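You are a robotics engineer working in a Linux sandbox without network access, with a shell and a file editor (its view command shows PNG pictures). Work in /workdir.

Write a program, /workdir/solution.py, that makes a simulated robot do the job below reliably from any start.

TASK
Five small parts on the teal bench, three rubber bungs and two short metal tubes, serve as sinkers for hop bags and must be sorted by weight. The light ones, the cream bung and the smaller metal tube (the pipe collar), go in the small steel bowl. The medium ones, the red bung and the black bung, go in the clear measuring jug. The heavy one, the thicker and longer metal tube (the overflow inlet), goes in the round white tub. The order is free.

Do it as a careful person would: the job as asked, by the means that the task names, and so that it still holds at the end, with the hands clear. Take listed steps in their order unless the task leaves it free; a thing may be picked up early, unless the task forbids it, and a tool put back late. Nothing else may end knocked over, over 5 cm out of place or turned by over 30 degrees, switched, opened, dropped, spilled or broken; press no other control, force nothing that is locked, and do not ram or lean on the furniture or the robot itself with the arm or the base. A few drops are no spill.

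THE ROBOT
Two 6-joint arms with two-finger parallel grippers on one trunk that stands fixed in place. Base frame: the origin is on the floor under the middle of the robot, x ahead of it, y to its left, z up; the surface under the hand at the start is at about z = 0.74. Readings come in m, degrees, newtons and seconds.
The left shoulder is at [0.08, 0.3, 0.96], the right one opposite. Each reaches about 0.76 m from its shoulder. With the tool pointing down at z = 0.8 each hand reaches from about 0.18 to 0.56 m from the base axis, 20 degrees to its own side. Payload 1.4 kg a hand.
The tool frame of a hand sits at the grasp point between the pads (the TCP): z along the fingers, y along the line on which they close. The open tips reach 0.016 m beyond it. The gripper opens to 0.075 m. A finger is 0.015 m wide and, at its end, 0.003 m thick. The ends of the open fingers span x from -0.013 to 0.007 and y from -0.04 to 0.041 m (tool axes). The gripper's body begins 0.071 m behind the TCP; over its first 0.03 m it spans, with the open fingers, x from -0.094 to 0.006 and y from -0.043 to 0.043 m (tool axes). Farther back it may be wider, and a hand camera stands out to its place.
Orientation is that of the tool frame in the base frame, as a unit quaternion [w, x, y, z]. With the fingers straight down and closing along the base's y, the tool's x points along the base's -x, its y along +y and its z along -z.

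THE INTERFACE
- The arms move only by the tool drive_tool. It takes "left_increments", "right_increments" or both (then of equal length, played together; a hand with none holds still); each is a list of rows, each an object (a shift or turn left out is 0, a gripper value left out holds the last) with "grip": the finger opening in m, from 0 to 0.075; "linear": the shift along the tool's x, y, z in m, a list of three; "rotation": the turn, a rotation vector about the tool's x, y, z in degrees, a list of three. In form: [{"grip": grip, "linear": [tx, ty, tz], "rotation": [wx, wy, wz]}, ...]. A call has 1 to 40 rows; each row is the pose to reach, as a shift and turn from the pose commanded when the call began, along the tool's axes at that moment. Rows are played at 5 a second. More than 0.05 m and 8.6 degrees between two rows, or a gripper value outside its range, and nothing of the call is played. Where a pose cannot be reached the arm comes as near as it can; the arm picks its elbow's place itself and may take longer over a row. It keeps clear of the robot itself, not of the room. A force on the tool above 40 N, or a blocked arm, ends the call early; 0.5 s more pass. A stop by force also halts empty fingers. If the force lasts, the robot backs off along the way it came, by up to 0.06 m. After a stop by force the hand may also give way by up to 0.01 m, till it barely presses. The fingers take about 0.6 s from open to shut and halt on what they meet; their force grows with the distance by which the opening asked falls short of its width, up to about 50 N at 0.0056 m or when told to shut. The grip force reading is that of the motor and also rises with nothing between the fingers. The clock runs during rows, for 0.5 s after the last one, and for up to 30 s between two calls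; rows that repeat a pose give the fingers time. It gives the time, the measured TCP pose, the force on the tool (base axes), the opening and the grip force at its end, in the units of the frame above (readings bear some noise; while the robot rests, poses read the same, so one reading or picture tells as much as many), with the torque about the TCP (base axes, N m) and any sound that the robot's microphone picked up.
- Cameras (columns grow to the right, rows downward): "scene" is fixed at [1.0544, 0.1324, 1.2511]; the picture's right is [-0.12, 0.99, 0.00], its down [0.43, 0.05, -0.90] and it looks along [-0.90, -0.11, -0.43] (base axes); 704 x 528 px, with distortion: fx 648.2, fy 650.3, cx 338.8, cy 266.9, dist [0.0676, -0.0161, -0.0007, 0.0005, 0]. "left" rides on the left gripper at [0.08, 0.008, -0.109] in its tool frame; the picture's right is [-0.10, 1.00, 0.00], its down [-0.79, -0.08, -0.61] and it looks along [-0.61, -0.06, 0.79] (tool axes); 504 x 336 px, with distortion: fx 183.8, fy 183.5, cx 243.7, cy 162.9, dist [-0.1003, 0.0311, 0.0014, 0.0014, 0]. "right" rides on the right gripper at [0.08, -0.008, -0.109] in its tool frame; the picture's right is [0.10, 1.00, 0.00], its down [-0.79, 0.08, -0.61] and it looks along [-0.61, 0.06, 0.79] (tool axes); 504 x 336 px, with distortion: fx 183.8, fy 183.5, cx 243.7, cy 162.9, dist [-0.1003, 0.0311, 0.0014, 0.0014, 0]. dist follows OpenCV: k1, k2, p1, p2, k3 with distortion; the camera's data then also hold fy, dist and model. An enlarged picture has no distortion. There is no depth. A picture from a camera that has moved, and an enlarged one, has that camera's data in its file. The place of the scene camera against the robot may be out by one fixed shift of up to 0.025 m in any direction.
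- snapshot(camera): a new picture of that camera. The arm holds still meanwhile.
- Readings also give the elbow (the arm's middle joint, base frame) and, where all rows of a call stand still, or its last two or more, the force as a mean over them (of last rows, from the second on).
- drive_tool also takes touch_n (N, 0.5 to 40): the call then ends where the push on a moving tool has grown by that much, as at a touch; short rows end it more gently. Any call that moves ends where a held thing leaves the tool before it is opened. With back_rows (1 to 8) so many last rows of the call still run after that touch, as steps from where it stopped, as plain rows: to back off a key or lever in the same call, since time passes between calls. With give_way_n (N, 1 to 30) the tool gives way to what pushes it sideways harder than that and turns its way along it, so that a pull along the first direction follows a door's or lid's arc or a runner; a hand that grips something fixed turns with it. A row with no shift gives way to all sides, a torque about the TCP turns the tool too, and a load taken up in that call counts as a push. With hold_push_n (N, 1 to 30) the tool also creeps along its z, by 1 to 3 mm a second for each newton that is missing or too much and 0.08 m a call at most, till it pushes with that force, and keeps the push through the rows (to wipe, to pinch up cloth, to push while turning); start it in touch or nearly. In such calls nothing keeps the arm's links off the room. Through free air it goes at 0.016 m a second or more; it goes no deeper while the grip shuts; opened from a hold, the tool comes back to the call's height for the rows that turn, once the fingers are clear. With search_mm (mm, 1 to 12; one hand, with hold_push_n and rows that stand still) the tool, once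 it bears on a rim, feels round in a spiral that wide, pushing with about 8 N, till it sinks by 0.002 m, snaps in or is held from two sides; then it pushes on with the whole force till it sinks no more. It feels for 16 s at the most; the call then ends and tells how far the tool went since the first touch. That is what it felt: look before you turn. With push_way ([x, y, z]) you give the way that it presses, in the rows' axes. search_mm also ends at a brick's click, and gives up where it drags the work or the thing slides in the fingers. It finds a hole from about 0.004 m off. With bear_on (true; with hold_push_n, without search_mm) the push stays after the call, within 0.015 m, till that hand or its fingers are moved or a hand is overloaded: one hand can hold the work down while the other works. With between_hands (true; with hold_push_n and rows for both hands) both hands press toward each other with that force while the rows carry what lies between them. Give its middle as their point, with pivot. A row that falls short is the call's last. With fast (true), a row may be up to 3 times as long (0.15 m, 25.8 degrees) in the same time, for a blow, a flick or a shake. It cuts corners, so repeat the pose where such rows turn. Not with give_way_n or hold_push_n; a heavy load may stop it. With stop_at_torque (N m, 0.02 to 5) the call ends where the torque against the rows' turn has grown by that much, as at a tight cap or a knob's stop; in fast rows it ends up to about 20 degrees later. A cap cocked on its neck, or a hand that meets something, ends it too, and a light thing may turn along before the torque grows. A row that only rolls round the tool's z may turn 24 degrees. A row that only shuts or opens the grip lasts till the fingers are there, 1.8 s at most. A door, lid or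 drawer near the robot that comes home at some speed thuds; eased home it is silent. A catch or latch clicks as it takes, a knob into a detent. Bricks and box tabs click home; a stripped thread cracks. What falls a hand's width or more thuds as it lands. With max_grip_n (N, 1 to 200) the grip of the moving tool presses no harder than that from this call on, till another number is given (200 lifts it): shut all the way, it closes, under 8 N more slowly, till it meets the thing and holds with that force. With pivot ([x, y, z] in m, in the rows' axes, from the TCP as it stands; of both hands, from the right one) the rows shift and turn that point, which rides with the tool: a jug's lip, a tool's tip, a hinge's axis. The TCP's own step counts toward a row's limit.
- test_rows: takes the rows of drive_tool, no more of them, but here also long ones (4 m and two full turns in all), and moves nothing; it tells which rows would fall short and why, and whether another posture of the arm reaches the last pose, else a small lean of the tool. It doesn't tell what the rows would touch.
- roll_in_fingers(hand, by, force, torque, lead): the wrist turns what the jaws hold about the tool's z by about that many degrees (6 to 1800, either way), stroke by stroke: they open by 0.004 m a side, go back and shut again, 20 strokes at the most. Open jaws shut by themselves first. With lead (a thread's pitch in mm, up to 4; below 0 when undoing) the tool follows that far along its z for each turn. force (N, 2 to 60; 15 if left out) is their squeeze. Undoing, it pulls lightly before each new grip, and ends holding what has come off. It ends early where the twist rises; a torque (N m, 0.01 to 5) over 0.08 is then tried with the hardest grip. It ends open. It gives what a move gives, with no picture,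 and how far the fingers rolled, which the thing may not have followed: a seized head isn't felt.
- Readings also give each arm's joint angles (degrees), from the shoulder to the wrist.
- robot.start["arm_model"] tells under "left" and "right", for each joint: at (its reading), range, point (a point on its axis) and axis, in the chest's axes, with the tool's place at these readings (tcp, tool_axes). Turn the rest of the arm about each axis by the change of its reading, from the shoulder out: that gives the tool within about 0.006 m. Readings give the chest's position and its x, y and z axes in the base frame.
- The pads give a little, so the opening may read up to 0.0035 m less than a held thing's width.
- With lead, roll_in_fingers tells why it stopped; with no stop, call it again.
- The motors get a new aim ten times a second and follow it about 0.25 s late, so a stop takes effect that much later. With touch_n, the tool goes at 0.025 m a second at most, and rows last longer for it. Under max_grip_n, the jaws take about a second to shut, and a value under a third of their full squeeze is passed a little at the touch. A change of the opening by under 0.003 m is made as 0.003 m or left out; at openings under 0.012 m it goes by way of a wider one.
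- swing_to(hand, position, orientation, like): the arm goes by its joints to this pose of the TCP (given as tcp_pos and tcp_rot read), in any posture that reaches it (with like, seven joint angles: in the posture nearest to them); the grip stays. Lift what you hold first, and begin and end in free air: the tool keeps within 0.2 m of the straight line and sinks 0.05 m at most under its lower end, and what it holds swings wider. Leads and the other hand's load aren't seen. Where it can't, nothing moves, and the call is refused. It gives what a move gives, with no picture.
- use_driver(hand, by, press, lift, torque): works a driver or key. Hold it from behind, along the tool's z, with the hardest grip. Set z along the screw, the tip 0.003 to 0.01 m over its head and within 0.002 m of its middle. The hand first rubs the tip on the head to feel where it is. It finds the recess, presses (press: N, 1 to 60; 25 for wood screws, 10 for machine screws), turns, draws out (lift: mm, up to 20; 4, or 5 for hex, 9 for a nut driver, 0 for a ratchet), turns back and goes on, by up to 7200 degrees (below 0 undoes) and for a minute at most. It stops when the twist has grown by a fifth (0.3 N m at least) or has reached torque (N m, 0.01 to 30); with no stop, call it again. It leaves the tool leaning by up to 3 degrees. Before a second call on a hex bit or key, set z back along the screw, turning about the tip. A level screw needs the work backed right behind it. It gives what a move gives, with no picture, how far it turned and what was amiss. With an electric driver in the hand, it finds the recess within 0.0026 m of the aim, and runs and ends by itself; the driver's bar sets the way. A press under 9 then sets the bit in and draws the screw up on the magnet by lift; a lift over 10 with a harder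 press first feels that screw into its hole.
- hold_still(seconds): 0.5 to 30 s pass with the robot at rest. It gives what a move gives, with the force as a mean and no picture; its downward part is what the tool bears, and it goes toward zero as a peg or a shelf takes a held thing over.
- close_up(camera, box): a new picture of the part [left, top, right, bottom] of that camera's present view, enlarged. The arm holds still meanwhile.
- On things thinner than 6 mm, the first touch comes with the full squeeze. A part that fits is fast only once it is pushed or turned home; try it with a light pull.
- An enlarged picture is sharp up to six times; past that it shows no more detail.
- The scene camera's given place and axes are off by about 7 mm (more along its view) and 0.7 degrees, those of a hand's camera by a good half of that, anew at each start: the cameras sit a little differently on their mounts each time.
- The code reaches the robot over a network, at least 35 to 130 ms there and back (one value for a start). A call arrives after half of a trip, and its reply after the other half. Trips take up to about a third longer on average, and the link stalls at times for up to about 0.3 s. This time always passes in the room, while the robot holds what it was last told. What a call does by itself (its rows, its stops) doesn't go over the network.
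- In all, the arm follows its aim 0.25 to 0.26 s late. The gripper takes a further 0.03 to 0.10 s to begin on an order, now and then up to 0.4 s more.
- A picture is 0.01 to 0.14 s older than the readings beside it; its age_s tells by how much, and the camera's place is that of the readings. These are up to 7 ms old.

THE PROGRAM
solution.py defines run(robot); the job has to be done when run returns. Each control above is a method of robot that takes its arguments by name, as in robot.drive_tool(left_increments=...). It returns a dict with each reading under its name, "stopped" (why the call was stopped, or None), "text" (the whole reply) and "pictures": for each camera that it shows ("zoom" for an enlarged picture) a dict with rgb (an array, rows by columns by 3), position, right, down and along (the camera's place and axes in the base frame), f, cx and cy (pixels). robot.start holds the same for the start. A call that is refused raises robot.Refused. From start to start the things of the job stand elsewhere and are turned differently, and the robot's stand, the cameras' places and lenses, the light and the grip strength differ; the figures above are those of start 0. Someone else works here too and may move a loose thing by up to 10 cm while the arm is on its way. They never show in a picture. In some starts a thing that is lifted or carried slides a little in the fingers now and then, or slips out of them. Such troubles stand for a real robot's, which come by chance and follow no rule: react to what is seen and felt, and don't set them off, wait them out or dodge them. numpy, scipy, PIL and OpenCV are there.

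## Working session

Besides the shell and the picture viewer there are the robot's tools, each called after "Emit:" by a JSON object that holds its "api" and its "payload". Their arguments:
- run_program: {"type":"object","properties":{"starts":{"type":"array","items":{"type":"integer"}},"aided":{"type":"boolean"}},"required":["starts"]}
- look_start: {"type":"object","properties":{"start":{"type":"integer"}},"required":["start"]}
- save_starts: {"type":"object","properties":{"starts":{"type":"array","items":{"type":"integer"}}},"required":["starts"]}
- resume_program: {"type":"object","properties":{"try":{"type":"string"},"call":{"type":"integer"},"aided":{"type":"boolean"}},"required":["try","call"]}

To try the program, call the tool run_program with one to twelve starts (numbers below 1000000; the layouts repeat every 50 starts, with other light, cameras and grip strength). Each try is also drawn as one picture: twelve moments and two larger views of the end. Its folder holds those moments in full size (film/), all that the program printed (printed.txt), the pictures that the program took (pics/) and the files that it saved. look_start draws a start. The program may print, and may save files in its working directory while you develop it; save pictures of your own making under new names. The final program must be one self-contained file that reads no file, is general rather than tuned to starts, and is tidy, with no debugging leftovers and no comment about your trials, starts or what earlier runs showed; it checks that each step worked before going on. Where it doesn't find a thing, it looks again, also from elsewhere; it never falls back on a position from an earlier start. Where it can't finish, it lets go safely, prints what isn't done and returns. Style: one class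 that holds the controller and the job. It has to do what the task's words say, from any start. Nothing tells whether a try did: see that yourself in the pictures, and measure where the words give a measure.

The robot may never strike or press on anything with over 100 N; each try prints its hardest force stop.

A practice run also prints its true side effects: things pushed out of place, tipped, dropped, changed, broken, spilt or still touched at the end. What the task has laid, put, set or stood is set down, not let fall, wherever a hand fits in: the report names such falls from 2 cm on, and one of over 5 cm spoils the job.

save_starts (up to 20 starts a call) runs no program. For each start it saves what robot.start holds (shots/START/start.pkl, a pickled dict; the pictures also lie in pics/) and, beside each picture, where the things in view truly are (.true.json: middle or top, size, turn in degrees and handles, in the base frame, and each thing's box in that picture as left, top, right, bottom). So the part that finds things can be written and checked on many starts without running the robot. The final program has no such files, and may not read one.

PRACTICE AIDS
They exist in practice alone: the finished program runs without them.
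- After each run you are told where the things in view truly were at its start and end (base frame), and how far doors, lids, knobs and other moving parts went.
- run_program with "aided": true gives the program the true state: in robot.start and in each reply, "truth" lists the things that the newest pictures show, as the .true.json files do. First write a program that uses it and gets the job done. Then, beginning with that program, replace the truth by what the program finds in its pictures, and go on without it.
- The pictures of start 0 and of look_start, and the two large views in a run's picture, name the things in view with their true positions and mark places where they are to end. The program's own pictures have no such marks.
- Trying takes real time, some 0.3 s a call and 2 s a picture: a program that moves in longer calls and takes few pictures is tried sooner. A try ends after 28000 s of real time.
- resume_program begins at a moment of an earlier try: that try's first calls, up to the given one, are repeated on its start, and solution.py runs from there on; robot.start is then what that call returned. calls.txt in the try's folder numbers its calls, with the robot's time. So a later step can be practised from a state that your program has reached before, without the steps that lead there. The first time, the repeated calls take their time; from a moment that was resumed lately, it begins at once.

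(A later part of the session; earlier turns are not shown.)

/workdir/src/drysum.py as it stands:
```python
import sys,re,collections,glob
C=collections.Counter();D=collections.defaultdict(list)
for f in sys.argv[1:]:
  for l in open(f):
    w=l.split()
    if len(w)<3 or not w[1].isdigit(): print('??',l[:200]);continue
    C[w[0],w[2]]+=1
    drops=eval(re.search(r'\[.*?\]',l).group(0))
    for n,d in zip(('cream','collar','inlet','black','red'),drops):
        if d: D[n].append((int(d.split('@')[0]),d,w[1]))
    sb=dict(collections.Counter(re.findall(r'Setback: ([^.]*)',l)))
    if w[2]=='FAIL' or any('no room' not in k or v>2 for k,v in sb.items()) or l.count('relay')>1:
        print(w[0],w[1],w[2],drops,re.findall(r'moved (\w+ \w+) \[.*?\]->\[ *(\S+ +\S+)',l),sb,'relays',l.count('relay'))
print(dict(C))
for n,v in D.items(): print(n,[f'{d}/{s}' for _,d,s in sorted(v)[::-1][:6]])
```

Emit:
{"api": "run_program", "payload": {"starts": [3043,2001,3014,2038]}}

```text
start 3043: the program ran to its end; ended at 346 s after 285 calls; force stops 0; side effects: none; picture: runs/050_start3043/film.png
truly, at the start (base frame, m): pipe collar middle [0.41, 0.17, 0.749], turned -90.0 degrees; weighing bowl middle [0.552, 0.241, 0.763], turned 89.0 degrees; rubber bung middle [0.336, 0.033, 0.754], turned 170.0 degrees; rubber bung middle [0.325, -0.22, 0.754], turned 93.0 degrees; measuring jug middle [0.566, -0.051, 0.812], turned 74.0 degrees; rubber bung middle [0.363, -0.101, 0.754], turned 58.0 degrees; overflow inlet middle [0.4, -0.24, 0.753], turned -90.0 degrees; grist tub middle [0.559, -0.262, 0.783], turned -71.0 degrees; yeast glass middle [0.695, -0.41, 0.79], turned -90.0 degrees; lid middle [0.725, -0.21, 0.829], turned -83.0 degrees; hop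 jar middle [0.725, -0.21, 0.786], turned -83.0 degrees; teaspoon middle [0.57, -0.57, 0.747], turned -85.0 degrees
truly, at the end (base frame, m): pipe collar middle [0.547, 0.221, 0.756], turned -101.0 degrees; weighing bowl middle [0.552, 0.241, 0.763], turned 89.0 degrees; rubber bung middle [0.551, 0.257, 0.761], turned -145.0 degrees; measuring jug middle [0.57, -0.048, 0.812], turned 75.0 degrees; overflow inlet middle [0.56, -0.264, 0.757], turned -90.0 degrees; grist tub middle [0.559, -0.262, 0.783], turned -71.0 degrees; middle bench drawer middle [0.45, -0.29, 0.628], slid to 0.0 (shut 0.0, open 0.34); teaspoon middle [0.57, -0.57, 0.747], turned -85.0 degrees; yeast glass middle [0.695, -0.41, 0.79], turned -90.0 degrees; left bench drawer middle [0.45, 0.16, 0.628], slid to 0.0 (shut 0.0, open 0.34)
truly, parts that move: kitchen scale tare button slides from 0 (shut) to 2 (open) mm: -0 at the start, -0 to -0 on the way, -0 at the end; middle bench drawer slides from 0 (shut) to 340 (open) mm: 0 at the start, 0 to 0 on the way, 0 at the end; left bench drawer slides from 0 (shut) to 340 (open) mm: 0 at the start, 0 to 0 on the way, 0 at the end

start 2001: the program ran to its end; ended at 333 s after 278 calls; force stops 0; side effects: none; picture: runs/050_start2001/film.png
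truly, at the start (base frame, m): pipe collar middle [0.41, 0.17, 0.749], turned -90.0 degrees; weighing bowl middle [0.515, 0.28, 0.763], turned -92.0 degrees; rubber bung middle [0.354, 0.027, 0.754], turned 31.0 degrees; rubber bung middle [0.323, -0.137, 0.754], turned -56.0 degrees; measuring jug middle [0.586, -0.045, 0.812], turned 67.0 degrees; rubber bung middle [0.421, -0.066, 0.754], turned 79.0 degrees; overflow inlet middle [0.4, -0.24, 0.753], turned -90.0 degrees; grist tub middle [0.538, -0.355, 0.783], turned 99.0 degrees; yeast glass middle [0.695, -0.41, 0.79], turned -90.0 degrees; lid middle [0.725, -0.21, 0.829], turned -83.0 degrees; hop jar middle [0.725, -0.21, 0.786], turned -83.0 degrees; teaspoon middle [0.57, -0.57, 0.747], turned -85.0 degrees
truly, at the end (base frame, m): pipe collar middle [0.514, 0.297, 0.756], turned -91.0 degrees; weighing bowl middle [0.515, 0.28, 0.763], turned -92.0 degrees; rubber bung middle [0.513, 0.262, 0.761], turned 76.0 degrees; measuring jug middle [0.59, -0.042, 0.812], turned 68.0 degrees; overflow inlet middle [0.53, -0.357, 0.757], turned -89.0 degrees; grist tub middle [0.538, -0.355, 0.783], turned 99.0 degrees; middle bench drawer middle [0.45, -0.29, 0.628], slid to 0.0 (shut 0.0, open 0.34); teaspoon middle [0.57, -0.57, 0.747], turned -85.0 degrees; yeast glass middle [0.695, -0.41, 0.79], turned -90.0 degrees; left bench drawer middle [0.45, 0.16, 0.628], slid to 0.0 (shut 0.0, open 0.34)
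truly, parts that move: kitchen scale tare button slides from 0 (shut) to 2 (open) mm: -0 at the start, -0 to -0 on the way, -0 at the end; middle bench drawer slides from 0 (shut) to 340 (open) mm: 0 at the start, 0 to 0 on the way, 0 at the end; left bench drawer slides from 0 (shut) to 340 (open) mm: 0 at the start, 0 to 0 on the way, 0 at the end

start 3014: the program ran to its end; ended at 367 s after 299 calls; force stops 0; side effects: none; picture: runs/050_start3014/film.png
truly, at the start (base frame, m): pipe collar middle [0.36, 0.22, 0.749], turned -90.0 degrees; weighing bowl middle [0.56, 0.189, 0.763], turned -84.0 degrees; rubber bung middle [0.358, 0.106, 0.754], turned 13.0 degrees; rubber bung middle [0.315, -0.121, 0.754], turned 134.0 degrees; measuring jug middle [0.564, -0.026, 0.812], turned 172.0 degrees; rubber bung middle [0.396, -0.059, 0.754], turned -110.0 degrees; overflow inlet middle [0.35, -0.19, 0.753], turned -90.0 degrees; grist tub middle [0.492, -0.237, 0.783], turned -78.0 degrees; yeast glass middle [0.645, -0.36, 0.79], turned -90.0 degrees; teaspoon middle [0.52, -0.52, 0.747], turned -85.0 degrees; lid middle [0.675, -0.16, 0.829], turned -83.0 degrees; hop jar middle [0.675, -0.16, 0.786], turned -83.0 degrees; grain scoop middle [0.715, 0.08, 0.761], turned -87.0 degrees; kitchen scale tare button middle [0.764, -0.175, 0.759], slid to -0.0 (shut 0.0, open 0.002); lid middle [0.6, -0.69, 0.859], turned -102.0 degrees; grain bowl middle [0.829, 0.351, 0.79], turned -75.0 degrees
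truly, at the end (base frame, m): pipe collar middle [0.565, 0.21, 0.756], turned -104.0 degrees; weighing bowl middle [0.56, 0.189, 0.763], turned -84.0 degrees; rubber bung middle [0.554, 0.174, 0.761], turned 28.0 degrees; measuring jug middle [0.567, -0.024, 0.812], turned 173.0 degrees; overflow inlet middle [0.494, -0.239, 0.757], turned -75.0 degrees; grist tub middle [0.492, -0.237, 0.783], turned -78.0 degrees; teaspoon middle [0.52, -0.52, 0.747], turned -85.0 degrees; middle bench drawer middle [0.4, -0.24, 0.628], slid to 0.0 (shut 0.0, open 0.34); yeast glass middle [0.645, -0.36, 0.79], turned -90.0 degrees; lid middle [0.6, -0.69, 0.859], turned -102.0 degrees; malt jar middle [0.6, -0.69, 0.801], turned -102.0 degrees
truly, parts that move: kitchen scale tare button slides from 0 (shut) to 2 (open) mm: -0 at the start, -0 to -0 on the way, -0 at the end; middle bench drawer slides from 0 (shut) to 340 (open) mm: 0 at the start, 0 to 0 on the way, 0 at the end; dial turns from 0 (shut) to 355 (open) degrees: 0 at the start, 0 to 0 on the way, 0 at the end

start 2038: the program ran to its end; ended at 339 s after 280 calls; force stops 0; side effects: none; picture: runs/050_start2038/film.png
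truly, at the start (base frame, m): pipe collar middle [0.36, 0.17, 0.749], turned -90.0 degrees; weighing bowl middle [0.502, 0.157, 0.763], turned 7.0 degrees; rubber bung middle [0.319, 0.031, 0.754], turned -15.0 degrees; rubber bung middle [0.374, -0.1, 0.754], turned -176.0 degrees; measuring jug middle [0.566, -0.024, 0.812], turned -102.0 degrees; rubber bung middle [0.3, -0.042, 0.754], turned 87.0 degrees; overflow inlet middle [0.35, -0.24, 0.753], turned -90.0 degrees; grist tub middle [0.504, -0.254, 0.783], turned -16.0 degrees; yeast glass middle [0.645, -0.41, 0.79], turned -90.0 degrees; lid middle [0.675, -0.21, 0.829], turned -83.0 degrees; hop jar middle [0.675, -0.21, 0.786], turned -83.0 degrees; teaspoon middle [0.52, -0.57, 0.747], turned -85.0 degrees; crown cap middle [0.69, -0.54, 0.743], turned -90.0 degrees; grain scoop middle [0.715, 0.03, 0.761], turned -87.0 degrees; crown cap middle [0.69, -0.6, 0.743], turned -90.0 degrees; grain bowl middle [0.829, 0.301, 0.79], turned -75.0 degrees
truly, at the end (base frame, m): pipe collar middle [0.506, 0.172, 0.756], turned -107.0 degrees; weighing bowl middle [0.502, 0.157, 0.763], turned 7.0 degrees; rubber bung middle [0.498, 0.141, 0.761], turned 61.0 degrees; measuring jug middle [0.569, -0.023, 0.812], turned -103.0 degrees; grist tub middle [0.504, -0.254, 0.783], turned -16.0 degrees; teaspoon middle [0.52, -0.57, 0.747], turned -85.0 degrees; yeast glass middle [0.645, -0.41, 0.79], turned -90.0 degrees
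truly, parts that move: kitchen scale tare button slides from 0 (shut) to 2 (open) mm: -0 at the start, -0 to -0 on the way, -0 at the end
```

```bash
cd /workdir; md5sum solution.py; cp solution.py dev/final_050.py; ls /tmp/bash_jobs.1000/a4b4cb3433c4; python src/drysum.py /tmp/d0.txt /tmp/d1.txt 2>&1 | tail -8; ps aux | grep python | head; wc -l solution.py
```

```text
33e62017d19b5f74e34f15bfaa6172dc  solution.py
pid
stderr
stdout
waiter
moved_hidden_noisy_far 385 FAIL ['14@15', '16@15', '7@20', '101@40', '101@45'] [('black bung', '0.216   0.13'), ('overflow inlet', '0.34  -0.111'), ('white tub', '0.498  -0.355'), ('measuring jug', '0.538   0.027')] {'BODY in a move': 12} relays 9
{('moved_hidden_noisy_far', 'ok'): 77, ('moved_hidden_noisy_far', 'SETBACK'): 12, ('moved_hidden_noisy', 'ok'): 20, ('moved_hidden_noisy', 'SETBACK'): 2, ('moved_hidden_noisy_far', 'FAIL'): 1, ('moved_hidden_noisy_near', 'ok'): 21, ('moved_hidden_noisy_near', 'SETBACK'): 3}
cream ['18@50/523', '16@55/351', '16@55/319', '15@45/305', '15@40/373', '15@20/414']
collar ['24@40/387', '24@40/370', '24@40/347', '23@35/321', '23@15/520', '23@15/516']
inlet ['37@50/306', '15@55/513', '12@45/387', '12@45/373', '12@45/359', '11@45/303']
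black ['129@60/351', '129@55/303', '128@55/372', '127@60/319', '127@55/356', '126@55/367']
red ['129@60/351', '129@55/356', '128@55/377', '127@60/319', '127@55/372', '127@55/367']
agent    15654  0.0  0.0   4320  2660 ?        S    16:44   0:00 grep python
1312 solution.py
```

```bash
kill -- -$(cat /tmp/bash_jobs.1000/a4b4cb3433c4/pid); sleep 1; ps aux | grep dry.py | head -3; cd /workdir; md5sum solution.py
```

```text
agent    15676  0.0  0.0   4320  2612 ?        S    16:44   0:00 grep dry.py
33e62017d19b5f74e34f15bfaa6172dc  solution.py
```

Emit:
{"api": "run_program", "payload": {"starts": [4043,4038,4046,4045,4001,4024,4049,4030,4019,4012], "aided": false}}

```text
start 4043: the program ran to its end; ended at 320 s after 280 calls; force stops 0; side effects: none; picture: runs/051_start4043/film.png
truly, at the start (base frame, m): pipe collar middle [0.41, 0.17, 0.749], turned -90.0 degrees; weighing bowl middle [0.552, 0.241, 0.763], turned 89.0 degrees; rubber bung middle [0.336, 0.033, 0.754], turned 170.0 degrees; rubber bung middle [0.325, -0.22, 0.754], turned 93.0 degrees; measuring jug middle [0.566, -0.051, 0.812], turned 74.0 degrees; rubber bung middle [0.363, -0.101, 0.754], turned 58.0 degrees; overflow inlet middle [0.4, -0.24, 0.753], turned -90.0 degrees; grist tub middle [0.559, -0.262, 0.783], turned -71.0 degrees; middle bench drawer middle [0.45, -0.29, 0.628], slid to 0.0 (shut 0.0, open 0.34); yeast glass middle [0.695, -0.41, 0.79], turned -90.0 degrees; lid middle [0.725, -0.21, 0.829], turned -83.0 degrees; hop jar middle [0.725, -0.21, 0.786], turned -83.0 degrees; teaspoon middle [0.57, -0.57, 0.747], turned -85.0 degrees; kitchen scale tare button middle [0.814, -0.225, 0.759], slid to -0.0 (shut 0.0, open 0.002); crown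 cap middle [0.74, -0.54, 0.743], turned -90.0 degrees
truly, at the end (base frame, m): pipe collar middle [0.548, 0.224, 0.756], turned -103.0 degrees; weighing bowl middle [0.552, 0.241, 0.763], turned 89.0 degrees; rubber bung middle [0.552, 0.257, 0.761], turned -145.0 degrees; measuring jug middle [0.57, -0.049, 0.812], turned 75.0 degrees; grist tub middle [0.559, -0.262, 0.783], turned -71.0 degrees; middle bench drawer middle [0.45, -0.29, 0.628], slid to 0.0 (shut 0.0, open 0.34); teaspoon middle [0.57, -0.57, 0.747], turned -85.0 degrees; yeast glass middle [0.695, -0.41, 0.79], turned -90.0 degrees; left bench drawer middle [0.45, 0.16, 0.628], slid to 0.0 (shut 0.0, open 0.34)
truly, parts that move: middle bench drawer slides from 0 (shut) to 340 (open) mm: 0 at the start, 0 to 0 on the way, 0 at the end; kitchen scale tare button slides from 0 (shut) to 2 (open) mm: -0 at the start, -0 to -0 on the way, -0 at the end; left bench drawer slides from 0 (shut) to 340 (open) mm: 0 at the start, 0 to 0 on the way, 0 at the end

start 4038: the program ran to its end; ended at 337 s after 278 calls; force stops 0; side effects: none; picture: runs/051_start4038/film.png
truly, at the start (base frame, m): pipe collar middle [0.36, 0.17, 0.749], turned -90.0 degrees; weighing bowl middle [0.502, 0.157, 0.763], turned 7.0 degrees; rubber bung middle [0.319, 0.031, 0.754], turned -15.0 degrees; rubber bung middle [0.374, -0.1, 0.754], turned -176.0 degrees; measuring jug middle [0.566, -0.024, 0.812], turned -102.0 degrees; rubber bung middle [0.3, -0.042, 0.754], turned 87.0 degrees; overflow inlet middle [0.35, -0.24, 0.753], turned -90.0 degrees; grist tub middle [0.504, -0.254, 0.783], turned -16.0 degrees; yeast glass middle [0.645, -0.41, 0.79], turned -90.0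 degrees; lid middle [0.675, -0.21, 0.829], turned -83.0 degrees; hop jar middle [0.675, -0.21, 0.786], turned -83.0 degrees; teaspoon middle [0.52, -0.57, 0.747], turned -85.0 degrees; kitchen scale tare button middle [0.764, -0.225, 0.759], slid to -0.0 (shut 0.0, open 0.002); grain scoop middle [0.715, 0.03, 0.761], turned -87.0 degrees; crown cap middle [0.69, -0.6, 0.743], turned -90.0 degrees; grain bowl middle [0.829, 0.301, 0.79], turned -75.0 degrees
truly, at the end (base frame, m): pipe collar middle [0.508, 0.177, 0.756], turned -107.0 degrees; weighing bowl middle [0.502, 0.157, 0.763], turned 7.0 degrees; rubber bung middle [0.497, 0.142, 0.761], turned 61.0 degrees; measuring jug middle [0.57, -0.022, 0.812], turned -103.0 degrees; grist tub middle [0.504, -0.254, 0.783], turned -16.0 degrees; teaspoon middle [0.52, -0.57, 0.747], turned -85.0 degrees; yeast glass middle [0.645, -0.41, 0.79], turned -90.0 degrees
truly, parts that move: kitchen scale tare button slides from 0 (shut) to 2 (open) mm: -0 at the start, -0 to -0 on the way, -0 at the end; left bench drawer slides from 0 (shut) to 340 (open) mm: 0 at the start, 0 to 0 on the way, 0 at the end

start 4046: the program ran to its end; ended at 366 s after 310 calls; force stops 0; side effects: none; picture: runs/051_start4046/film.png
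truly, at the start (base frame, m): pipe collar middle [0.31, 0.22, 0.749], turned -90.0 degrees; weighing bowl middle [0.499, 0.373, 0.763], turned -86.0 degrees; rubber bung middle [0.206, 0.167, 0.754], turned 160.0 degrees; rubber bung middle [0.397, -0.015, 0.754], turned -81.0 degrees; measuring jug middle [0.522, 0.088, 0.812], turned 80.0 degrees; rubber bung middle [0.243, 0.077, 0.754], turned 50.0 degrees; overflow inlet middle [0.3, -0.19, 0.753], turned -90.0 degrees; grist tub middle [0.441, -0.236, 0.783], turned 8.0 degrees; yeast glass middle [0.595, -0.36, 0.79], turned -90.0 degrees; lid middle [0.625, -0.16, 0.829], turned -83.0 degrees; left bench drawer middle [0.35, 0.21, 0.628], slid to 0.0 (shut 0.0, open 0.34); teaspoon middle [0.47, -0.52, 0.747], turned -85.0 degrees; grain scoop middle [0.665, 0.08, 0.761], turned -87.0 degrees; crown cap middle [0.64, -0.55, 0.743], turned -90.0 degrees; grain bowl middle [0.779, 0.351, 0.79], turned -75.0 degrees; beer bottle middle [0.78, -0.43, 0.853], turned -67.0 degrees
truly, at the end (base frame, m): pipe collar middle [0.493, 0.384, 0.756], turned 100.0 degrees; weighing bowl middle [0.499, 0.373, 0.763], turned -86.0 degrees; rubber bung middle [0.503, 0.361, 0.761], turned 175.0 degrees; measuring jug middle [0.525, 0.086, 0.812], turned 80.0 degrees; overflow inlet middle [0.433, -0.24, 0.757], turned -75.0 degrees; grist tub middle [0.441, -0.236, 0.783], turned 8.0 degrees; teaspoon middle [0.47, -0.52, 0.747], turned -85.0 degrees; yeast glass middle [0.595, -0.36, 0.79], turned -90.0 degrees; lid middle [0.55, -0.69, 0.859], turned -102.0 degrees; left bench drawer middle [0.35, 0.21, 0.628], slid to 0.0 (shut 0.0, open 0.34); malt jar middle [0.55, -0.69, 0.801], turned -102.0 degrees; crown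 cap middle [0.64, -0.49, 0.743], turned -90.0 degrees; crown cap middle [0.64, -0.55, 0.743], turned -90.0 degrees
truly, parts that move: left bench drawer slides from 0 (shut) to 340 (open) mm: 0 at the start, 0 to 0 on the way, 0 at the end; kitchen scale tare button slides from 0 (shut) to 2 (open) mm: -0 at the start, -0 to -0 on the way, -0 at the end; capper bell slides from 0 (shut) to 32 (open) mm: 0 at the start, 0 to 0 on the way, 0 at the end

start 4045: the program ran to its end; ended at 334 s after 292 calls; force stops 0; side effects: none; picture: runs/051_start4045/film.png
truly, at the start (base frame, m): pipe collar middle [0.41, 0.22, 0.749], turned -90.0 degrees; weighing bowl middle [0.537, 0.173, 0.763], turned 60.0 degrees; rubber bung middle [0.383, 0.127, 0.754], turned -86.0 degrees; rubber bung middle [0.471, -0.091, 0.754], turned -7.0 degrees; measuring jug middle [0.625, 0.01, 0.812], turned 0.0 degrees; rubber bung middle [0.493, -0.002, 0.754], turned -104.0 degrees; overflow inlet middle [0.4, -0.19, 0.753], turned -90.0 degrees; grist tub middle [0.585, -0.142, 0.783], turned 89.0 degrees; yeast glass middle [0.695, -0.36, 0.79], turned -90.0 degrees; teaspoon middle [0.57, -0.52, 0.747], turned -85.0 degrees; lid middle [0.725, -0.16, 0.829], turned -83.0 degrees; hop jar middle [0.725, -0.16, 0.786], turned -83.0 degrees; grain scoop middle [0.765, 0.08, 0.761], turned -87.0 degrees
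truly, at the end (base frame, m): pipe collar middle [0.544, 0.194, 0.756], turned -109.0 degrees; weighing bowl middle [0.537, 0.173, 0.763], turned 60.0 degrees; rubber bung middle [0.532, 0.158, 0.761], turned -71.0 degrees; measuring jug middle [0.625, 0.01, 0.812], turned 0.0 degrees; grist tub middle [0.585, -0.142, 0.783], turned 89.0 degrees; teaspoon middle [0.57, -0.52, 0.747], turned -85.0 degrees; middle bench drawer middle [0.45, -0.24, 0.628], slid to 0.0 (shut 0.0, open 0.34); left bench drawer middle [0.45, 0.21, 0.628], slid to 0.0 (shut 0.0, open 0.34); yeast glass middle [0.695, -0.36, 0.79], turned -90.0 degrees
truly, parts that move: middle bench drawer slides from 0 (shut) to 340 (open) mm: 0 at the start, 0 to 0 on the way, 0 at the end; left bench drawer slides from 0 (shut) to 340 (open) mm: 0 at the start, 0 to 0 on the way, 0 at the end

start 4001: the program ran to its end; ended at 331 s after 282 calls; force stops 0; side effects: none; picture: runs/051_start4001/film.png
truly, at the start (base frame, m): pipe collar middle [0.41, 0.17, 0.749], turned -90.0 degrees; weighing bowl middle [0.515, 0.28, 0.763], turned -92.0 degrees; rubber bung middle [0.354, 0.027, 0.754], turned 31.0 degrees; rubber bung middle [0.323, -0.137, 0.754], turned -56.0 degrees; measuring jug middle [0.586, -0.045, 0.812], turned 67.0 degrees; rubber bung middle [0.421, -0.066, 0.754], turned 79.0 degrees; overflow inlet middle [0.4, -0.24, 0.753], turned -90.0 degrees; grist tub middle [0.538, -0.355, 0.783], turned 99.0 degrees; yeast glass middle [0.695, -0.41, 0.79], turned -90.0 degrees; lid middle [0.725, -0.21, 0.829], turned -83.0 degrees; hop jar middle [0.725, -0.21, 0.786], turned -83.0 degrees; teaspoon middle [0.57, -0.57, 0.747], turned -85.0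 degrees; kitchen scale tare button middle [0.814, -0.225, 0.759], slid to -0.0 (shut 0.0, open 0.002); crown cap middle [0.74, -0.54, 0.743], turned -90.0 degrees
truly, at the end (base frame, m): pipe collar middle [0.514, 0.299, 0.756], turned -91.0 degrees; weighing bowl middle [0.515, 0.28, 0.763], turned -92.0 degrees; rubber bung middle [0.513, 0.263, 0.761], turned 76.0 degrees; measuring jug middle [0.59, -0.042, 0.812], turned 68.0 degrees; overflow inlet middle [0.531, -0.356, 0.757], turned -90.0 degrees; grist tub middle [0.538, -0.355, 0.783], turned 99.0 degrees; middle bench drawer middle [0.45, -0.29, 0.628], slid to 0.0 (shut 0.0, open 0.34); teaspoon middle [0.57, -0.57, 0.747], turned -85.0 degrees; yeast glass middle [0.695, -0.41, 0.79], turned -90.0 degrees; left bench drawer middle [0.45, 0.16, 0.628], slid to 0.0 (shut 0.0, open 0.34)
truly, parts that move: kitchen scale tare button slides from 0 (shut) to 2 (open) mm: -0 at the start, -0 to -0 on the way, -0 at the end; middle bench drawer slides from 0 (shut) to 340 (open) mm: 0 at the start, 0 to 0 on the way, 0 at the end; left bench drawer slides from 0 (shut) to 340 (open) mm: 0 at the start, 0 to 0 on the way, 0 at the end

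start 4024: the program ran to its end; ended at 329 s after 287 calls; force stops 0; side effects: none; picture: runs/051_start4024/film.png
truly, at the start (base frame, m): pipe collar middle [0.41, 0.22, 0.749], turned -90.0 degrees; weighing bowl middle [0.583, 0.182, 0.763], turned -106.0 degrees; rubber bung middle [0.401, 0.128, 0.754], turned -129.0 degrees; rubber bung middle [0.387, -0.03, 0.754], turned -114.0 degrees; measuring jug middle [0.618, 0.014, 0.812], turned 4.0 degrees; rubber bung middle [0.48, 0.006, 0.754], turned 104.0 degrees; overflow inlet middle [0.4, -0.19, 0.753], turned -90.0 degrees; grist tub middle [0.555, -0.17, 0.783], turned 82.0 degrees; yeast glass middle [0.695, -0.36, 0.79], turned -90.0 degrees; teaspoon middle [0.57, -0.52, 0.747], turned -85.0 degrees; lid middle [0.725, -0.16, 0.829], turned -83.0 degrees; hop jar middle [0.725, -0.16, 0.786], turned -83.0 degrees; grain scoop middle [0.765, 0.08, 0.761], turned -87.0 degrees
truly, at the end (base frame, m): pipe collar middle [0.592, 0.2, 0.756], turned -120.0 degrees; weighing bowl middle [0.583, 0.182, 0.763], turned -106.0 degrees; rubber bung middle [0.578, 0.166, 0.761], turned -114.0 degrees; measuring jug middle [0.618, 0.014, 0.812], turned 4.0 degrees; overflow inlet middle [0.557, -0.172, 0.757], turned -75.0 degrees; grist tub middle [0.555, -0.17, 0.783], turned 82.0 degrees; teaspoon middle [0.57, -0.52, 0.747], turned -85.0 degrees; middle bench drawer middle [0.45, -0.24, 0.628], slid to 0.0 (shut 0.0, open 0.34); left bench drawer middle [0.45, 0.21, 0.628], slid to 0.0 (shut 0.0, open 0.34); yeast glass middle [0.695, -0.36, 0.79], turned -90.0 degrees
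truly, parts that move: middle bench drawer slides from 0 (shut) to 340 (open) mm: 0 at the start, 0 to 0 on the way, 0 at the end; left bench drawer slides from 0 (shut) to 340 (open) mm: 0 at the start, 0 to 0 on the way, 0 at the end

start 4049: the program ran to its end; ended at 347 s after 280 calls; force stops 0; side effects: none; picture: runs/051_start4049/film.png
truly, at the start (base frame, m): pipe collar middle [0.41, 0.17, 0.749], turned -90.0 degrees; weighing bowl middle [0.582, 0.293, 0.763], turned -56.0 degrees; rubber bung middle [0.483, 0.045, 0.754], turned -103.0 degrees; rubber bung middle [0.351, -0.171, 0.754], turned 98.0 degrees; measuring jug middle [0.625, -0.04, 0.812], turned 0.0 degrees; rubber bung middle [0.477, -0.047, 0.754], turned 151.0 degrees; overflow inlet middle [0.4, -0.24, 0.753], turned -90.0 degrees; grist tub middle [0.58, -0.245, 0.783], turned -97.0 degrees; yeast glass middle [0.695, -0.41, 0.79], turned -90.0 degrees; lid middle [0.725, -0.21, 0.829], turned -83.0 degrees; hop jar middle [0.725, -0.21, 0.786], turned -83.0 degrees; teaspoon middle [0.57, -0.57, 0.747], turned -85.0 degrees; crown cap middle [0.74, -0.54, 0.743], turned -90.0 degrees; kitchen scale tare button middle [0.814, -0.225, 0.759], slid to -0.0 (shut 0.0, open 0.002)
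truly, at the end (base frame, m): pipe collar middle [0.583, 0.313, 0.756], turned -93.0 degrees; weighing bowl middle [0.582, 0.293, 0.763], turned -56.0 degrees; rubber bung middle [0.581, 0.276, 0.761], turned -73.0 degrees; measuring jug middle [0.626, -0.039, 0.812], turned 0.0 degrees; grist tub middle [0.58, -0.245, 0.783], turned -97.0 degrees; middle bench drawer middle [0.45, -0.29, 0.628], slid to 0.0 (shut 0.0, open 0.34); teaspoon middle [0.57, -0.57, 0.747], turned -85.0 degrees; yeast glass middle [0.695, -0.41, 0.79], turned -90.0 degrees; left bench drawer middle [0.45, 0.16, 0.628], slid to 0.0 (shut 0.0, open 0.34)
truly, parts that move: kitchen scale tare button slides from 0 (shut) to 2 (open) mm: -0 at the start, -0 to -0 on the way, -0 at the end; middle bench drawer slides from 0 (shut) to 340 (open) mm: 0 at the start, 0 to 0 on the way, 0 at the end; left bench drawer slides from 0 (shut) to 340 (open) mm: 0 at the start, 0 to 0 on the way, 0 at the end

start 4030: the program ran to its end; ended at 320 s after 283 calls; force stops 0; side effects: none; picture: runs/051_start4030/film.png
truly, at the start (base frame, m): pipe collar middle [0.41, 0.27, 0.749], turned -90.0 degrees; weighing bowl middle [0.582, 0.255, 0.763], turned 157.0 degrees; rubber bung middle [0.343, 0.156, 0.754], turned 149.0 degrees; rubber bung middle [0.496, -0.001, 0.754], turned -9.0 degrees; measuring jug middle [0.63, 0.074, 0.812], turned 95.0 degrees; rubber bung middle [0.415, 0.045, 0.754], turned 22.0 degrees; overflow inlet middle [0.4, -0.14, 0.753], turned -90.0 degrees; grist tub middle [0.579, -0.162, 0.783], turned 106.0 degrees; teaspoon middle [0.57, -0.47, 0.747], turned -85.0 degrees; yeast glass middle [0.695, -0.31, 0.79], turned -90.0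 degrees; lid middle [0.725, -0.11, 0.829], turned -83.0 degrees; hop jar middle [0.725, -0.11, 0.786], turned -83.0 degrees; crown cap middle [0.74, -0.5, 0.743], turned -90.0 degrees; lid middle [0.65, -0.64, 0.859], turned -102.0 degrees; grain scoop middle [0.765, 0.13, 0.761], turned -87.0 degrees; malt jar middle [0.65, -0.64, 0.801], turned -102.0 degrees
truly, at the end (base frame, m): pipe collar middle [0.582, 0.237, 0.756], turned -89.0 degrees; weighing bowl middle [0.582, 0.255, 0.763], turned 156.0 degrees; rubber bung middle [0.582, 0.27, 0.761], turned 179.0 degrees; measuring jug middle [0.628, 0.073, 0.812], turned 95.0 degrees; grist tub middle [0.579, -0.162, 0.783], turned 106.0 degrees; teaspoon middle [0.57, -0.47, 0.747], turned -85.0 degrees; left bench drawer middle [0.45, 0.26, 0.628], slid to 0.0 (shut 0.0, open 0.34); right bench drawer middle [0.45, -0.64, 0.628], slid to 0.0 (shut 0.0, open 0.34); middle bench drawer middle [0.45, -0.19, 0.628], slid to 0.0 (shut 0.0, open 0.34); lid middle [0.65, -0.64, 0.859], turned -102.0 degrees
truly, parts that move: middle bench drawer slides from 0 (shut) to 340 (open) mm: 0 at the start, 0 to 0 on the way, 0 at the end; left bench drawer slides from 0 (shut) to 340 (open) mm: 0 at the start, 0 to 0 on the way, 0 at the end; kitchen scale tare button slides from 0 (shut) to 2 (open) mm: -0 at the start, -0 to -0 on the way, -0 at the end; right bench drawer slides from 0 (shut) to 340 (open) mm: 0 at the start, 0 to 0 on the way, 0 at the end

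start 4019: the program ran to its end; ended at 343 s after 283 calls; force stops 0; side effects: none; picture: runs/051_start4019/film.png
truly, at the start (base frame, m): pipe collar middle [0.36, 0.17, 0.749], turned -90.0 degrees; weighing bowl middle [0.53, 0.135, 0.763], turned -113.0 degrees; rubber bung middle [0.32, 0.018, 0.754], turned -127.0 degrees; rubber bung middle [0.275, -0.233, 0.754], turned -91.0 degrees; measuring jug middle [0.499, -0.056, 0.812], turned 32.0 degrees; rubber bung middle [0.294, -0.088, 0.754], turned -151.0 degrees; overflow inlet middle [0.35, -0.24, 0.753], turned -90.0 degrees; grist tub middle [0.476, -0.372, 0.783], turned 82.0 degrees; yeast glass middle [0.645, -0.41, 0.79], turned -90.0 degrees; lid middle [0.675, -0.21, 0.829], turned -83.0 degrees; hop jar middle [0.675, -0.21, 0.786], turned -83.0 degrees; teaspoon middle [0.52, -0.57, 0.747], turned -85.0 degrees; kitchen scale tare button middle [0.764, -0.225, 0.759], slid to -0.0 (shut 0.0, open 0.002); grain scoop middle [0.715, 0.03, 0.761], turned -87.0 degrees; crown cap middle [0.69, -0.6, 0.743], turned -90.0 degrees; grain bowl middle [0.829, 0.301, 0.79], turned -75.0 degrees
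truly, at the end (base frame, m): pipe collar middle [0.527, 0.115, 0.756], turned -98.0 degrees; weighing bowl middle [0.53, 0.135, 0.763], turned -113.0 degrees; rubber bung middle [0.533, 0.15, 0.761], turned -97.0 degrees; measuring jug middle [0.499, -0.056, 0.812], turned 32.0 degrees; overflow inlet middle [0.476, -0.373, 0.757], turned -105.0 degrees; grist tub middle [0.476, -0.372, 0.783], turned 82.0 degrees; teaspoon middle [0.52, -0.57, 0.747], turned -85.0 degrees; middle bench drawer middle [0.4, -0.29, 0.628], slid to 0.0 (shut 0.0, open 0.34); yeast glass middle [0.645, -0.41, 0.79], turned -90.0 degrees; left bench drawer middle [0.4, 0.16, 0.628], slid to 0.0 (shut 0.0, open 0.34)
truly, parts that move: kitchen scale tare button slides from 0 (shut) to 2 (open) mm: -0 at the start, -0 to -0 on the way, -0 at the end; middle bench drawer slides from 0 (shut) to 340 (open) mm: 0 at the start, 0 to 0 on the way, 0 at the end; left bench drawer slides from 0 (shut) to 340 (open) mm: 0 at the start, 0 to 0 on the way, 0 at the end

start 4012: the program ran to its end; ended at 343 s after 283 calls; force stops 0; side effects: none; picture: runs/051_start4012/film.png
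truly, at the start (base frame, m): pipe collar middle [0.36, 0.22, 0.749], turned -90.0 degrees; weighing bowl middle [0.47, 0.241, 0.763], turned 101.0 degrees; rubber bung middle [0.253, 0.147, 0.754], turned 162.0 degrees; rubber bung middle [0.313, -0.114, 0.754], turned 106.0 degrees; measuring jug middle [0.556, 0.057, 0.812], turned -78.0 degrees; rubber bung middle [0.429, 0.064, 0.754], turned -98.0 degrees; overflow inlet middle [0.35, -0.19, 0.753], turned -90.0 degrees; grist tub middle [0.519, -0.229, 0.783], turned -92.0 degrees; yeast glass middle [0.645, -0.36, 0.79], turned -90.0 degrees; teaspoon middle [0.52, -0.52, 0.747], turned -85.0 degrees; lid middle [0.675, -0.16, 0.829], turned -83.0 degrees; hop jar middle [0.675, -0.16, 0.786], turned -83.0 degrees; grain scoop middle [0.715, 0.08, 0.761], turned -87.0 degrees; crown cap middle [0.69, -0.55, 0.743], turned -90.0 degrees; lid middle [0.6, -0.69, 0.859], turned -102.0 degrees; grain bowl middle [0.829, 0.351, 0.79], turned -75.0 degrees
truly, at the end (base frame, m): pipe collar middle [0.475, 0.259, 0.756], turned -106.0 degrees; weighing bowl middle [0.47, 0.241, 0.763], turned 101.0 degrees; rubber bung middle [0.464, 0.226, 0.761], turned -151.0 degrees; measuring jug middle [0.556, 0.056, 0.812], turned -79.0 degrees; overflow inlet middle [0.522, -0.231, 0.757], turned -75.0 degrees; grist tub middle [0.519, -0.229, 0.783], turned -92.0 degrees; teaspoon middle [0.52, -0.52, 0.747], turned -85.0 degrees; middle bench drawer middle [0.4, -0.24, 0.628], slid to 0.0 (shut 0.0, open 0.34); yeast glass middle [0.645, -0.36, 0.79], turned -90.0 degrees; lid middle [0.6, -0.69, 0.859], turned -102.0 degrees
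truly, parts that move: kitchen scale tare button slides from 0 (shut) to 2 (open) mm: -0 at the start, -0 to -0 on the way, -0 at the end; capper bell slides from 0 (shut) to 32 (open) mm: 0 at the start, 0 to 0 on the way, 0 at the end; left bench drawer slides from 0 (shut) to 340 (open) mm: 0 at the start, 0 to 0 on the way, 0 at the end; middle bench drawer slides from 0 (shut) to 340 (open) mm: 0 at the start, 0 to 0 on the way, 0 at the end
```

```bash
cd /workdir; export OMP_NUM_THREADS=1 OPENBLAS_NUM_THREADS=1; rm -f /tmp/v[0-9].png; python src/verify.py 051_start4043,0.57,-0.049,0.559,-0.262 051_start4038,0.57,-0.022,0.504,-0.254 051_start4046,0.525,0.086,0.441,-0.236 051_start4045,0.625,0.01,0.585,-0.142 051_start4001,0.59,-0.042,0.538,-0.355 051_start4024,0.618,0.014,0.555,-0.17 051_start4049,0.626,-0.039,0.58,-0.245 051_start4030,0.628,0.073,0.579,-0.162 051_start4019,0.499,-0.056,0.476,-0.372 051_start4012,0.556,0.056,0.519,-0.229; ls /tmp/v?.png; for d in runs/051_*; do echo "== $d"; cat $d/printed.txt; done
```

```text
/tmp/v0.png
/tmp/v1.png
== runs/051_start4001
== runs/051_start4012
== runs/051_start4019
== runs/051_start4024
== runs/051_start4030
== runs/051_start4038
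== runs/051_start4043
== runs/051_start4045
== runs/051_start4046
== runs/051_start4049
```

View /tmp/v0.png

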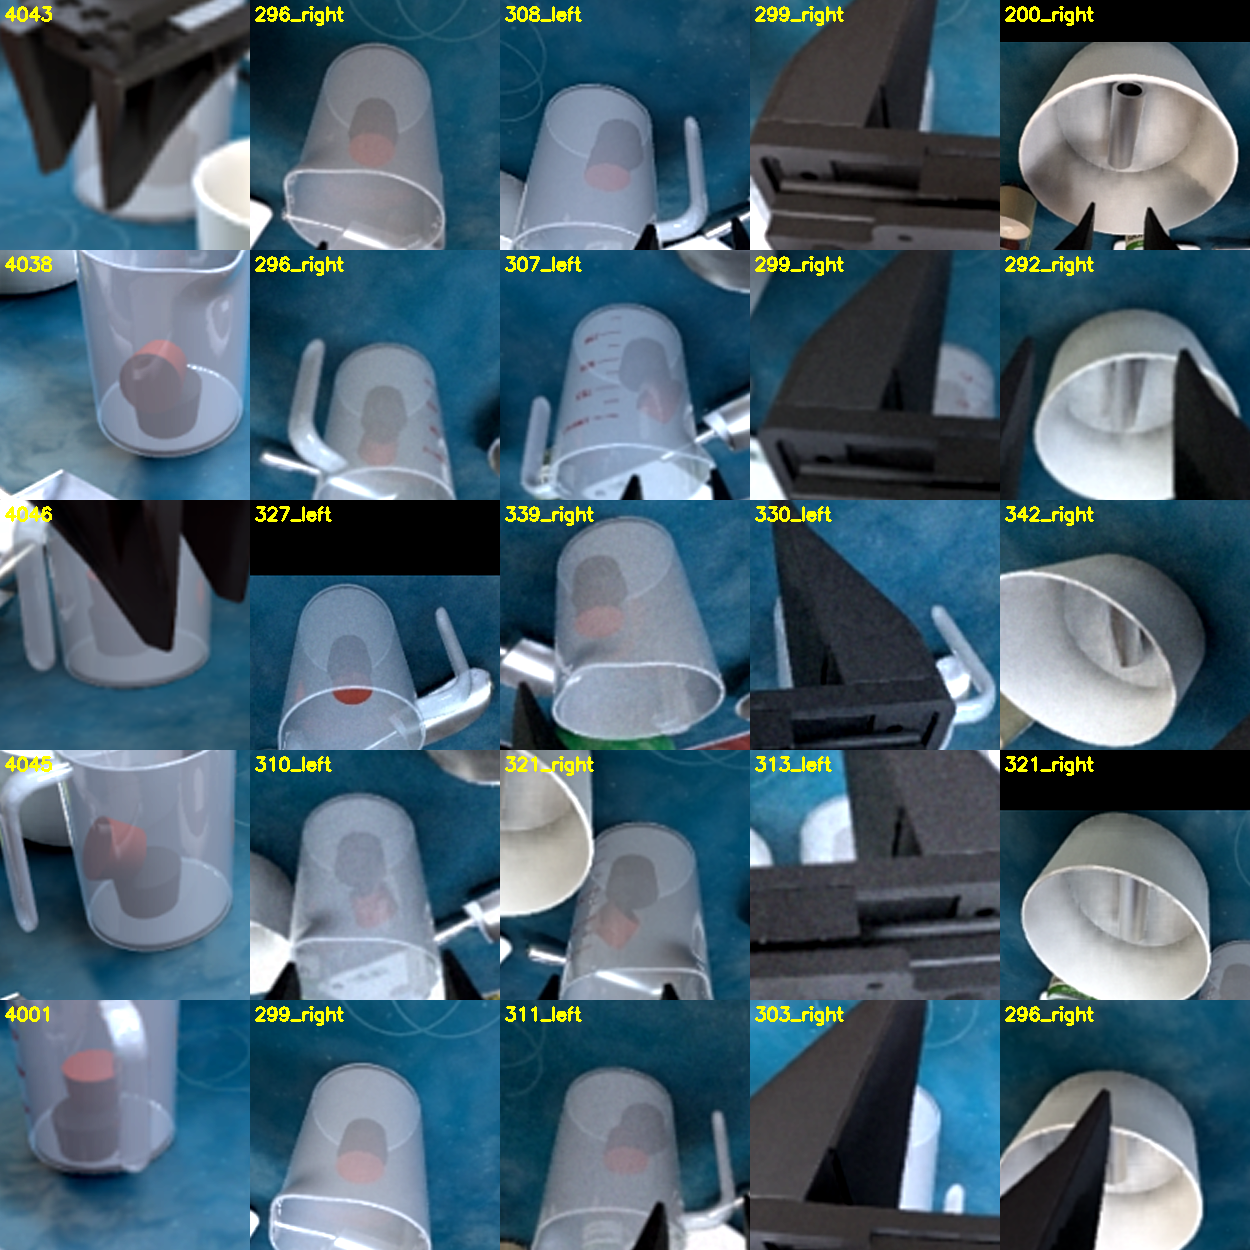

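View /tmp/v1.png

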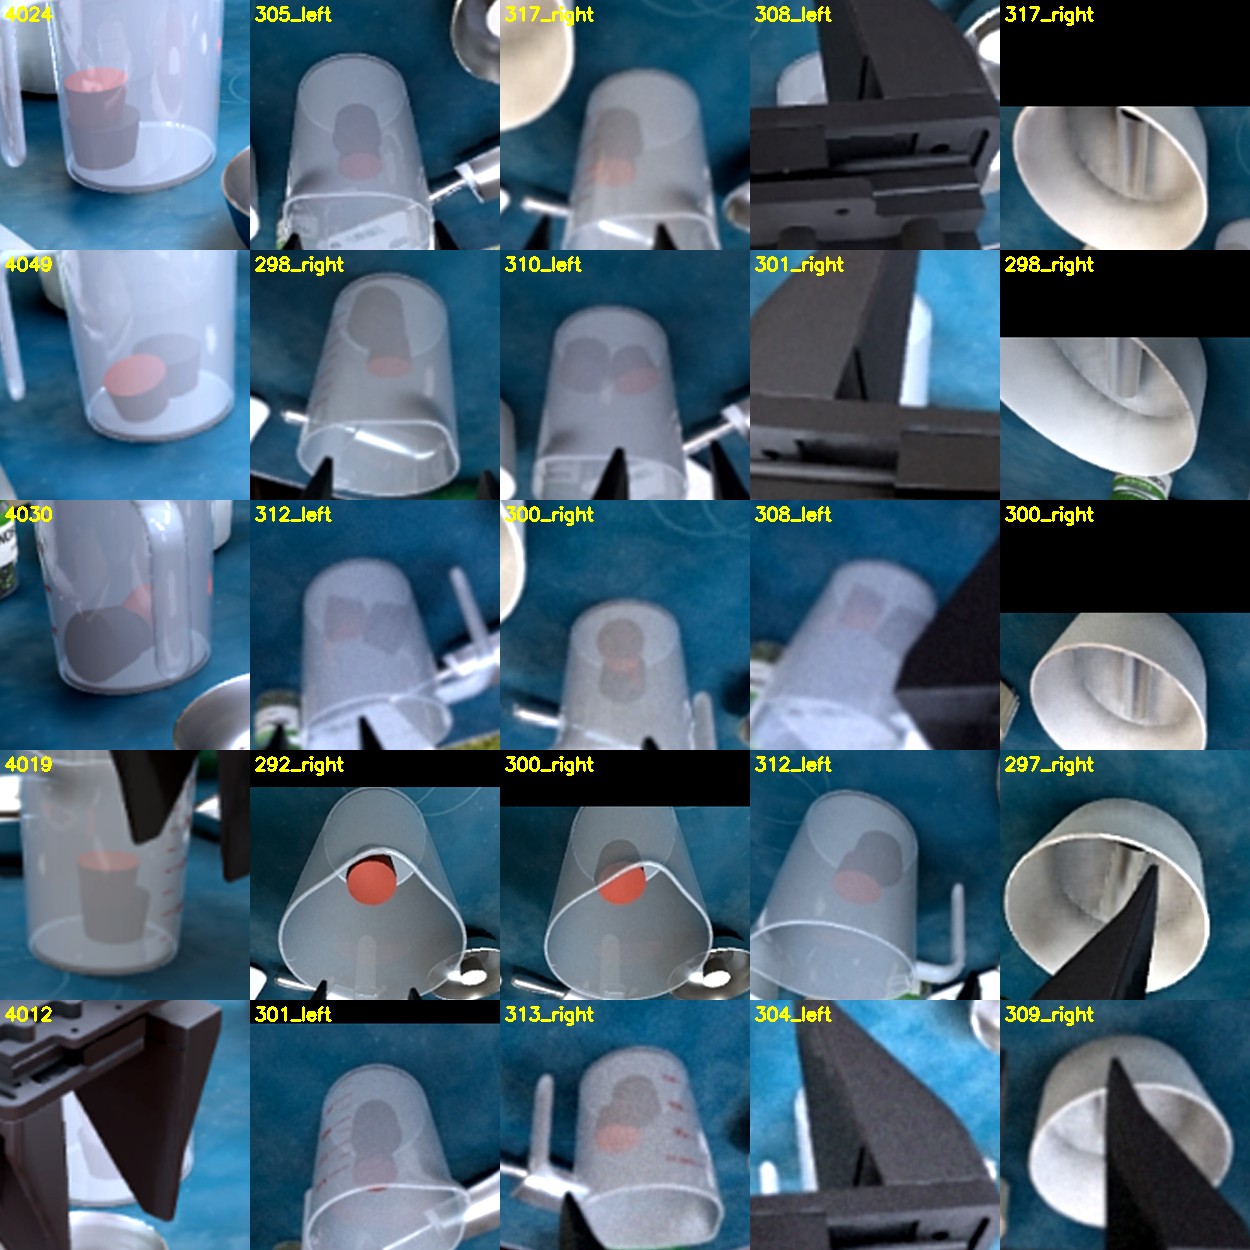

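```bash
cd /workdir; md5sum solution.py; grep -n -i -E "truth|open\(|pickle|imwrite|save|debug|start [0-9]|trial|earlier|todo|\btry [0-9]" solution.py; echo ---; grep -n -E "^(import|from|class|def run)" solution.py; echo ---; grep -n "print(" solution.py; echo ---; sed -n 1,40p solution.py
```

```text
33e62017d19b5f74e34f15bfaa6172dc  solution.py
776:        """Take a picture, tie it to the earlier ones and bring all things up to date.
1012:    def choose(self, arm, poses, hovers, openings, costs, earlier, ask):
1014:        An earlier choice is kept unless another is clearly better."""
1015:        if earlier:
1016:            costs = costs + np.minimum(1.5, np.abs(poses - earlier.pose) @ [60, 60, 0, 0.1, 0.1])
1034:    def plan_grasp(self, arm, part, pitch, earlier=None, ask=True):
1066:        grasp = self.choose(arm, *map(np.concatenate, zip(*options)), earlier, ask)
1071:    def plan_release(self, arm, vessel, earlier=None):
1098:                           np.full(len(poses), opening), costs, earlier, True)
1100:    def plan_rest(self, arm, wish, earlier=None):
1116:                           np.full(len(poses), opening), costs, earlier, True)
---
11:from itertools import combinations, product
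12:from types import SimpleNamespace
14:import cv2
15:import numpy as np
16:from scipy.spatial.transform import Rotation
526:class Sorter:
1311:def run(robot):
---
1259:            print(f"The {part.name} left the hand over the {vessel.name} and isn't on the bench.")
1286:            print(f"Setback: {setback}.")
1308:            print(f"Not done: the {part.name} is not in the {part.goal}.")
---
"""Sort five small parts into three vessels, guided by the two hand cameras.

The mottled bench top ties all pictures together, which corrects the arms' readings.
Parts and vessels are found and followed by their outlines against the teal bench.
Grasps, releases and paths are chosen on a height map of everything that was found.

A pose is [x, y, z, heading, pitch] in m and degrees: the fingers close level, across
the heading, and lean from straight down toward the heading by the pitch.
A place is [x, y, yaw] of a thing on the bench.
"""
from itertools import combinations, product
from types import SimpleNamespace

import cv2
import numpy as np
from scipy.spatial.transform import Rotation

BENCH = 0.74
WORK_AREA = (0.168, 0.76, -0.58, 0.58)
BETWEEN_ARMS = (0.32, 0.0)

# Every thing is a cut cone. size: radius at the foot, radius at the head, length.
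# looks, for shiny things: the same for the piece that doesn't mirror the bench, and that
# piece's rise over the middle. hollow: radii and heights of a vessel's inside.
VESSELS = {
    "steel bowl": dict(size=(0.030, 0.060, 0.046), looks=(0.060, 0.060, 0.002, 0.022),
                       hollow=((0.030, 0.045, 0.054, 0.058), (0.006, 0.014, 0.030, 0.046)),
                       margin=0.005),
    "measuring jug": dict(size=(0.050, 0.060, 0.145), hollow=((0.047, 0.057), (0.004, 0.145)),
                          margin=0.009),
    "white tub": dict(size=(0.069, 0.077, 0.085), hollow=((0.066, 0.074), (0.004, 0.085)),
                      margin=0.007),
}
HANDLE_REACH, SPOUT_REACH = 0.099, 0.075
UNKNOWN, TEAL, RED, LIGHT, DARK = range(5)
BUNG, TUBE = ("upright", "inverted", "lying"), ("lying",)
PARTS = {
    "cream bung": dict(size=(0.0148, 0.018, 0.028), postures=BUNG, colours=(LIGHT,),
                       goal="steel bowl"),
    "pipe collar": dict(size=(0.0087, 0.0087, 0.045), looks=(0.007, 0.007, 0.045, 0.001),
```

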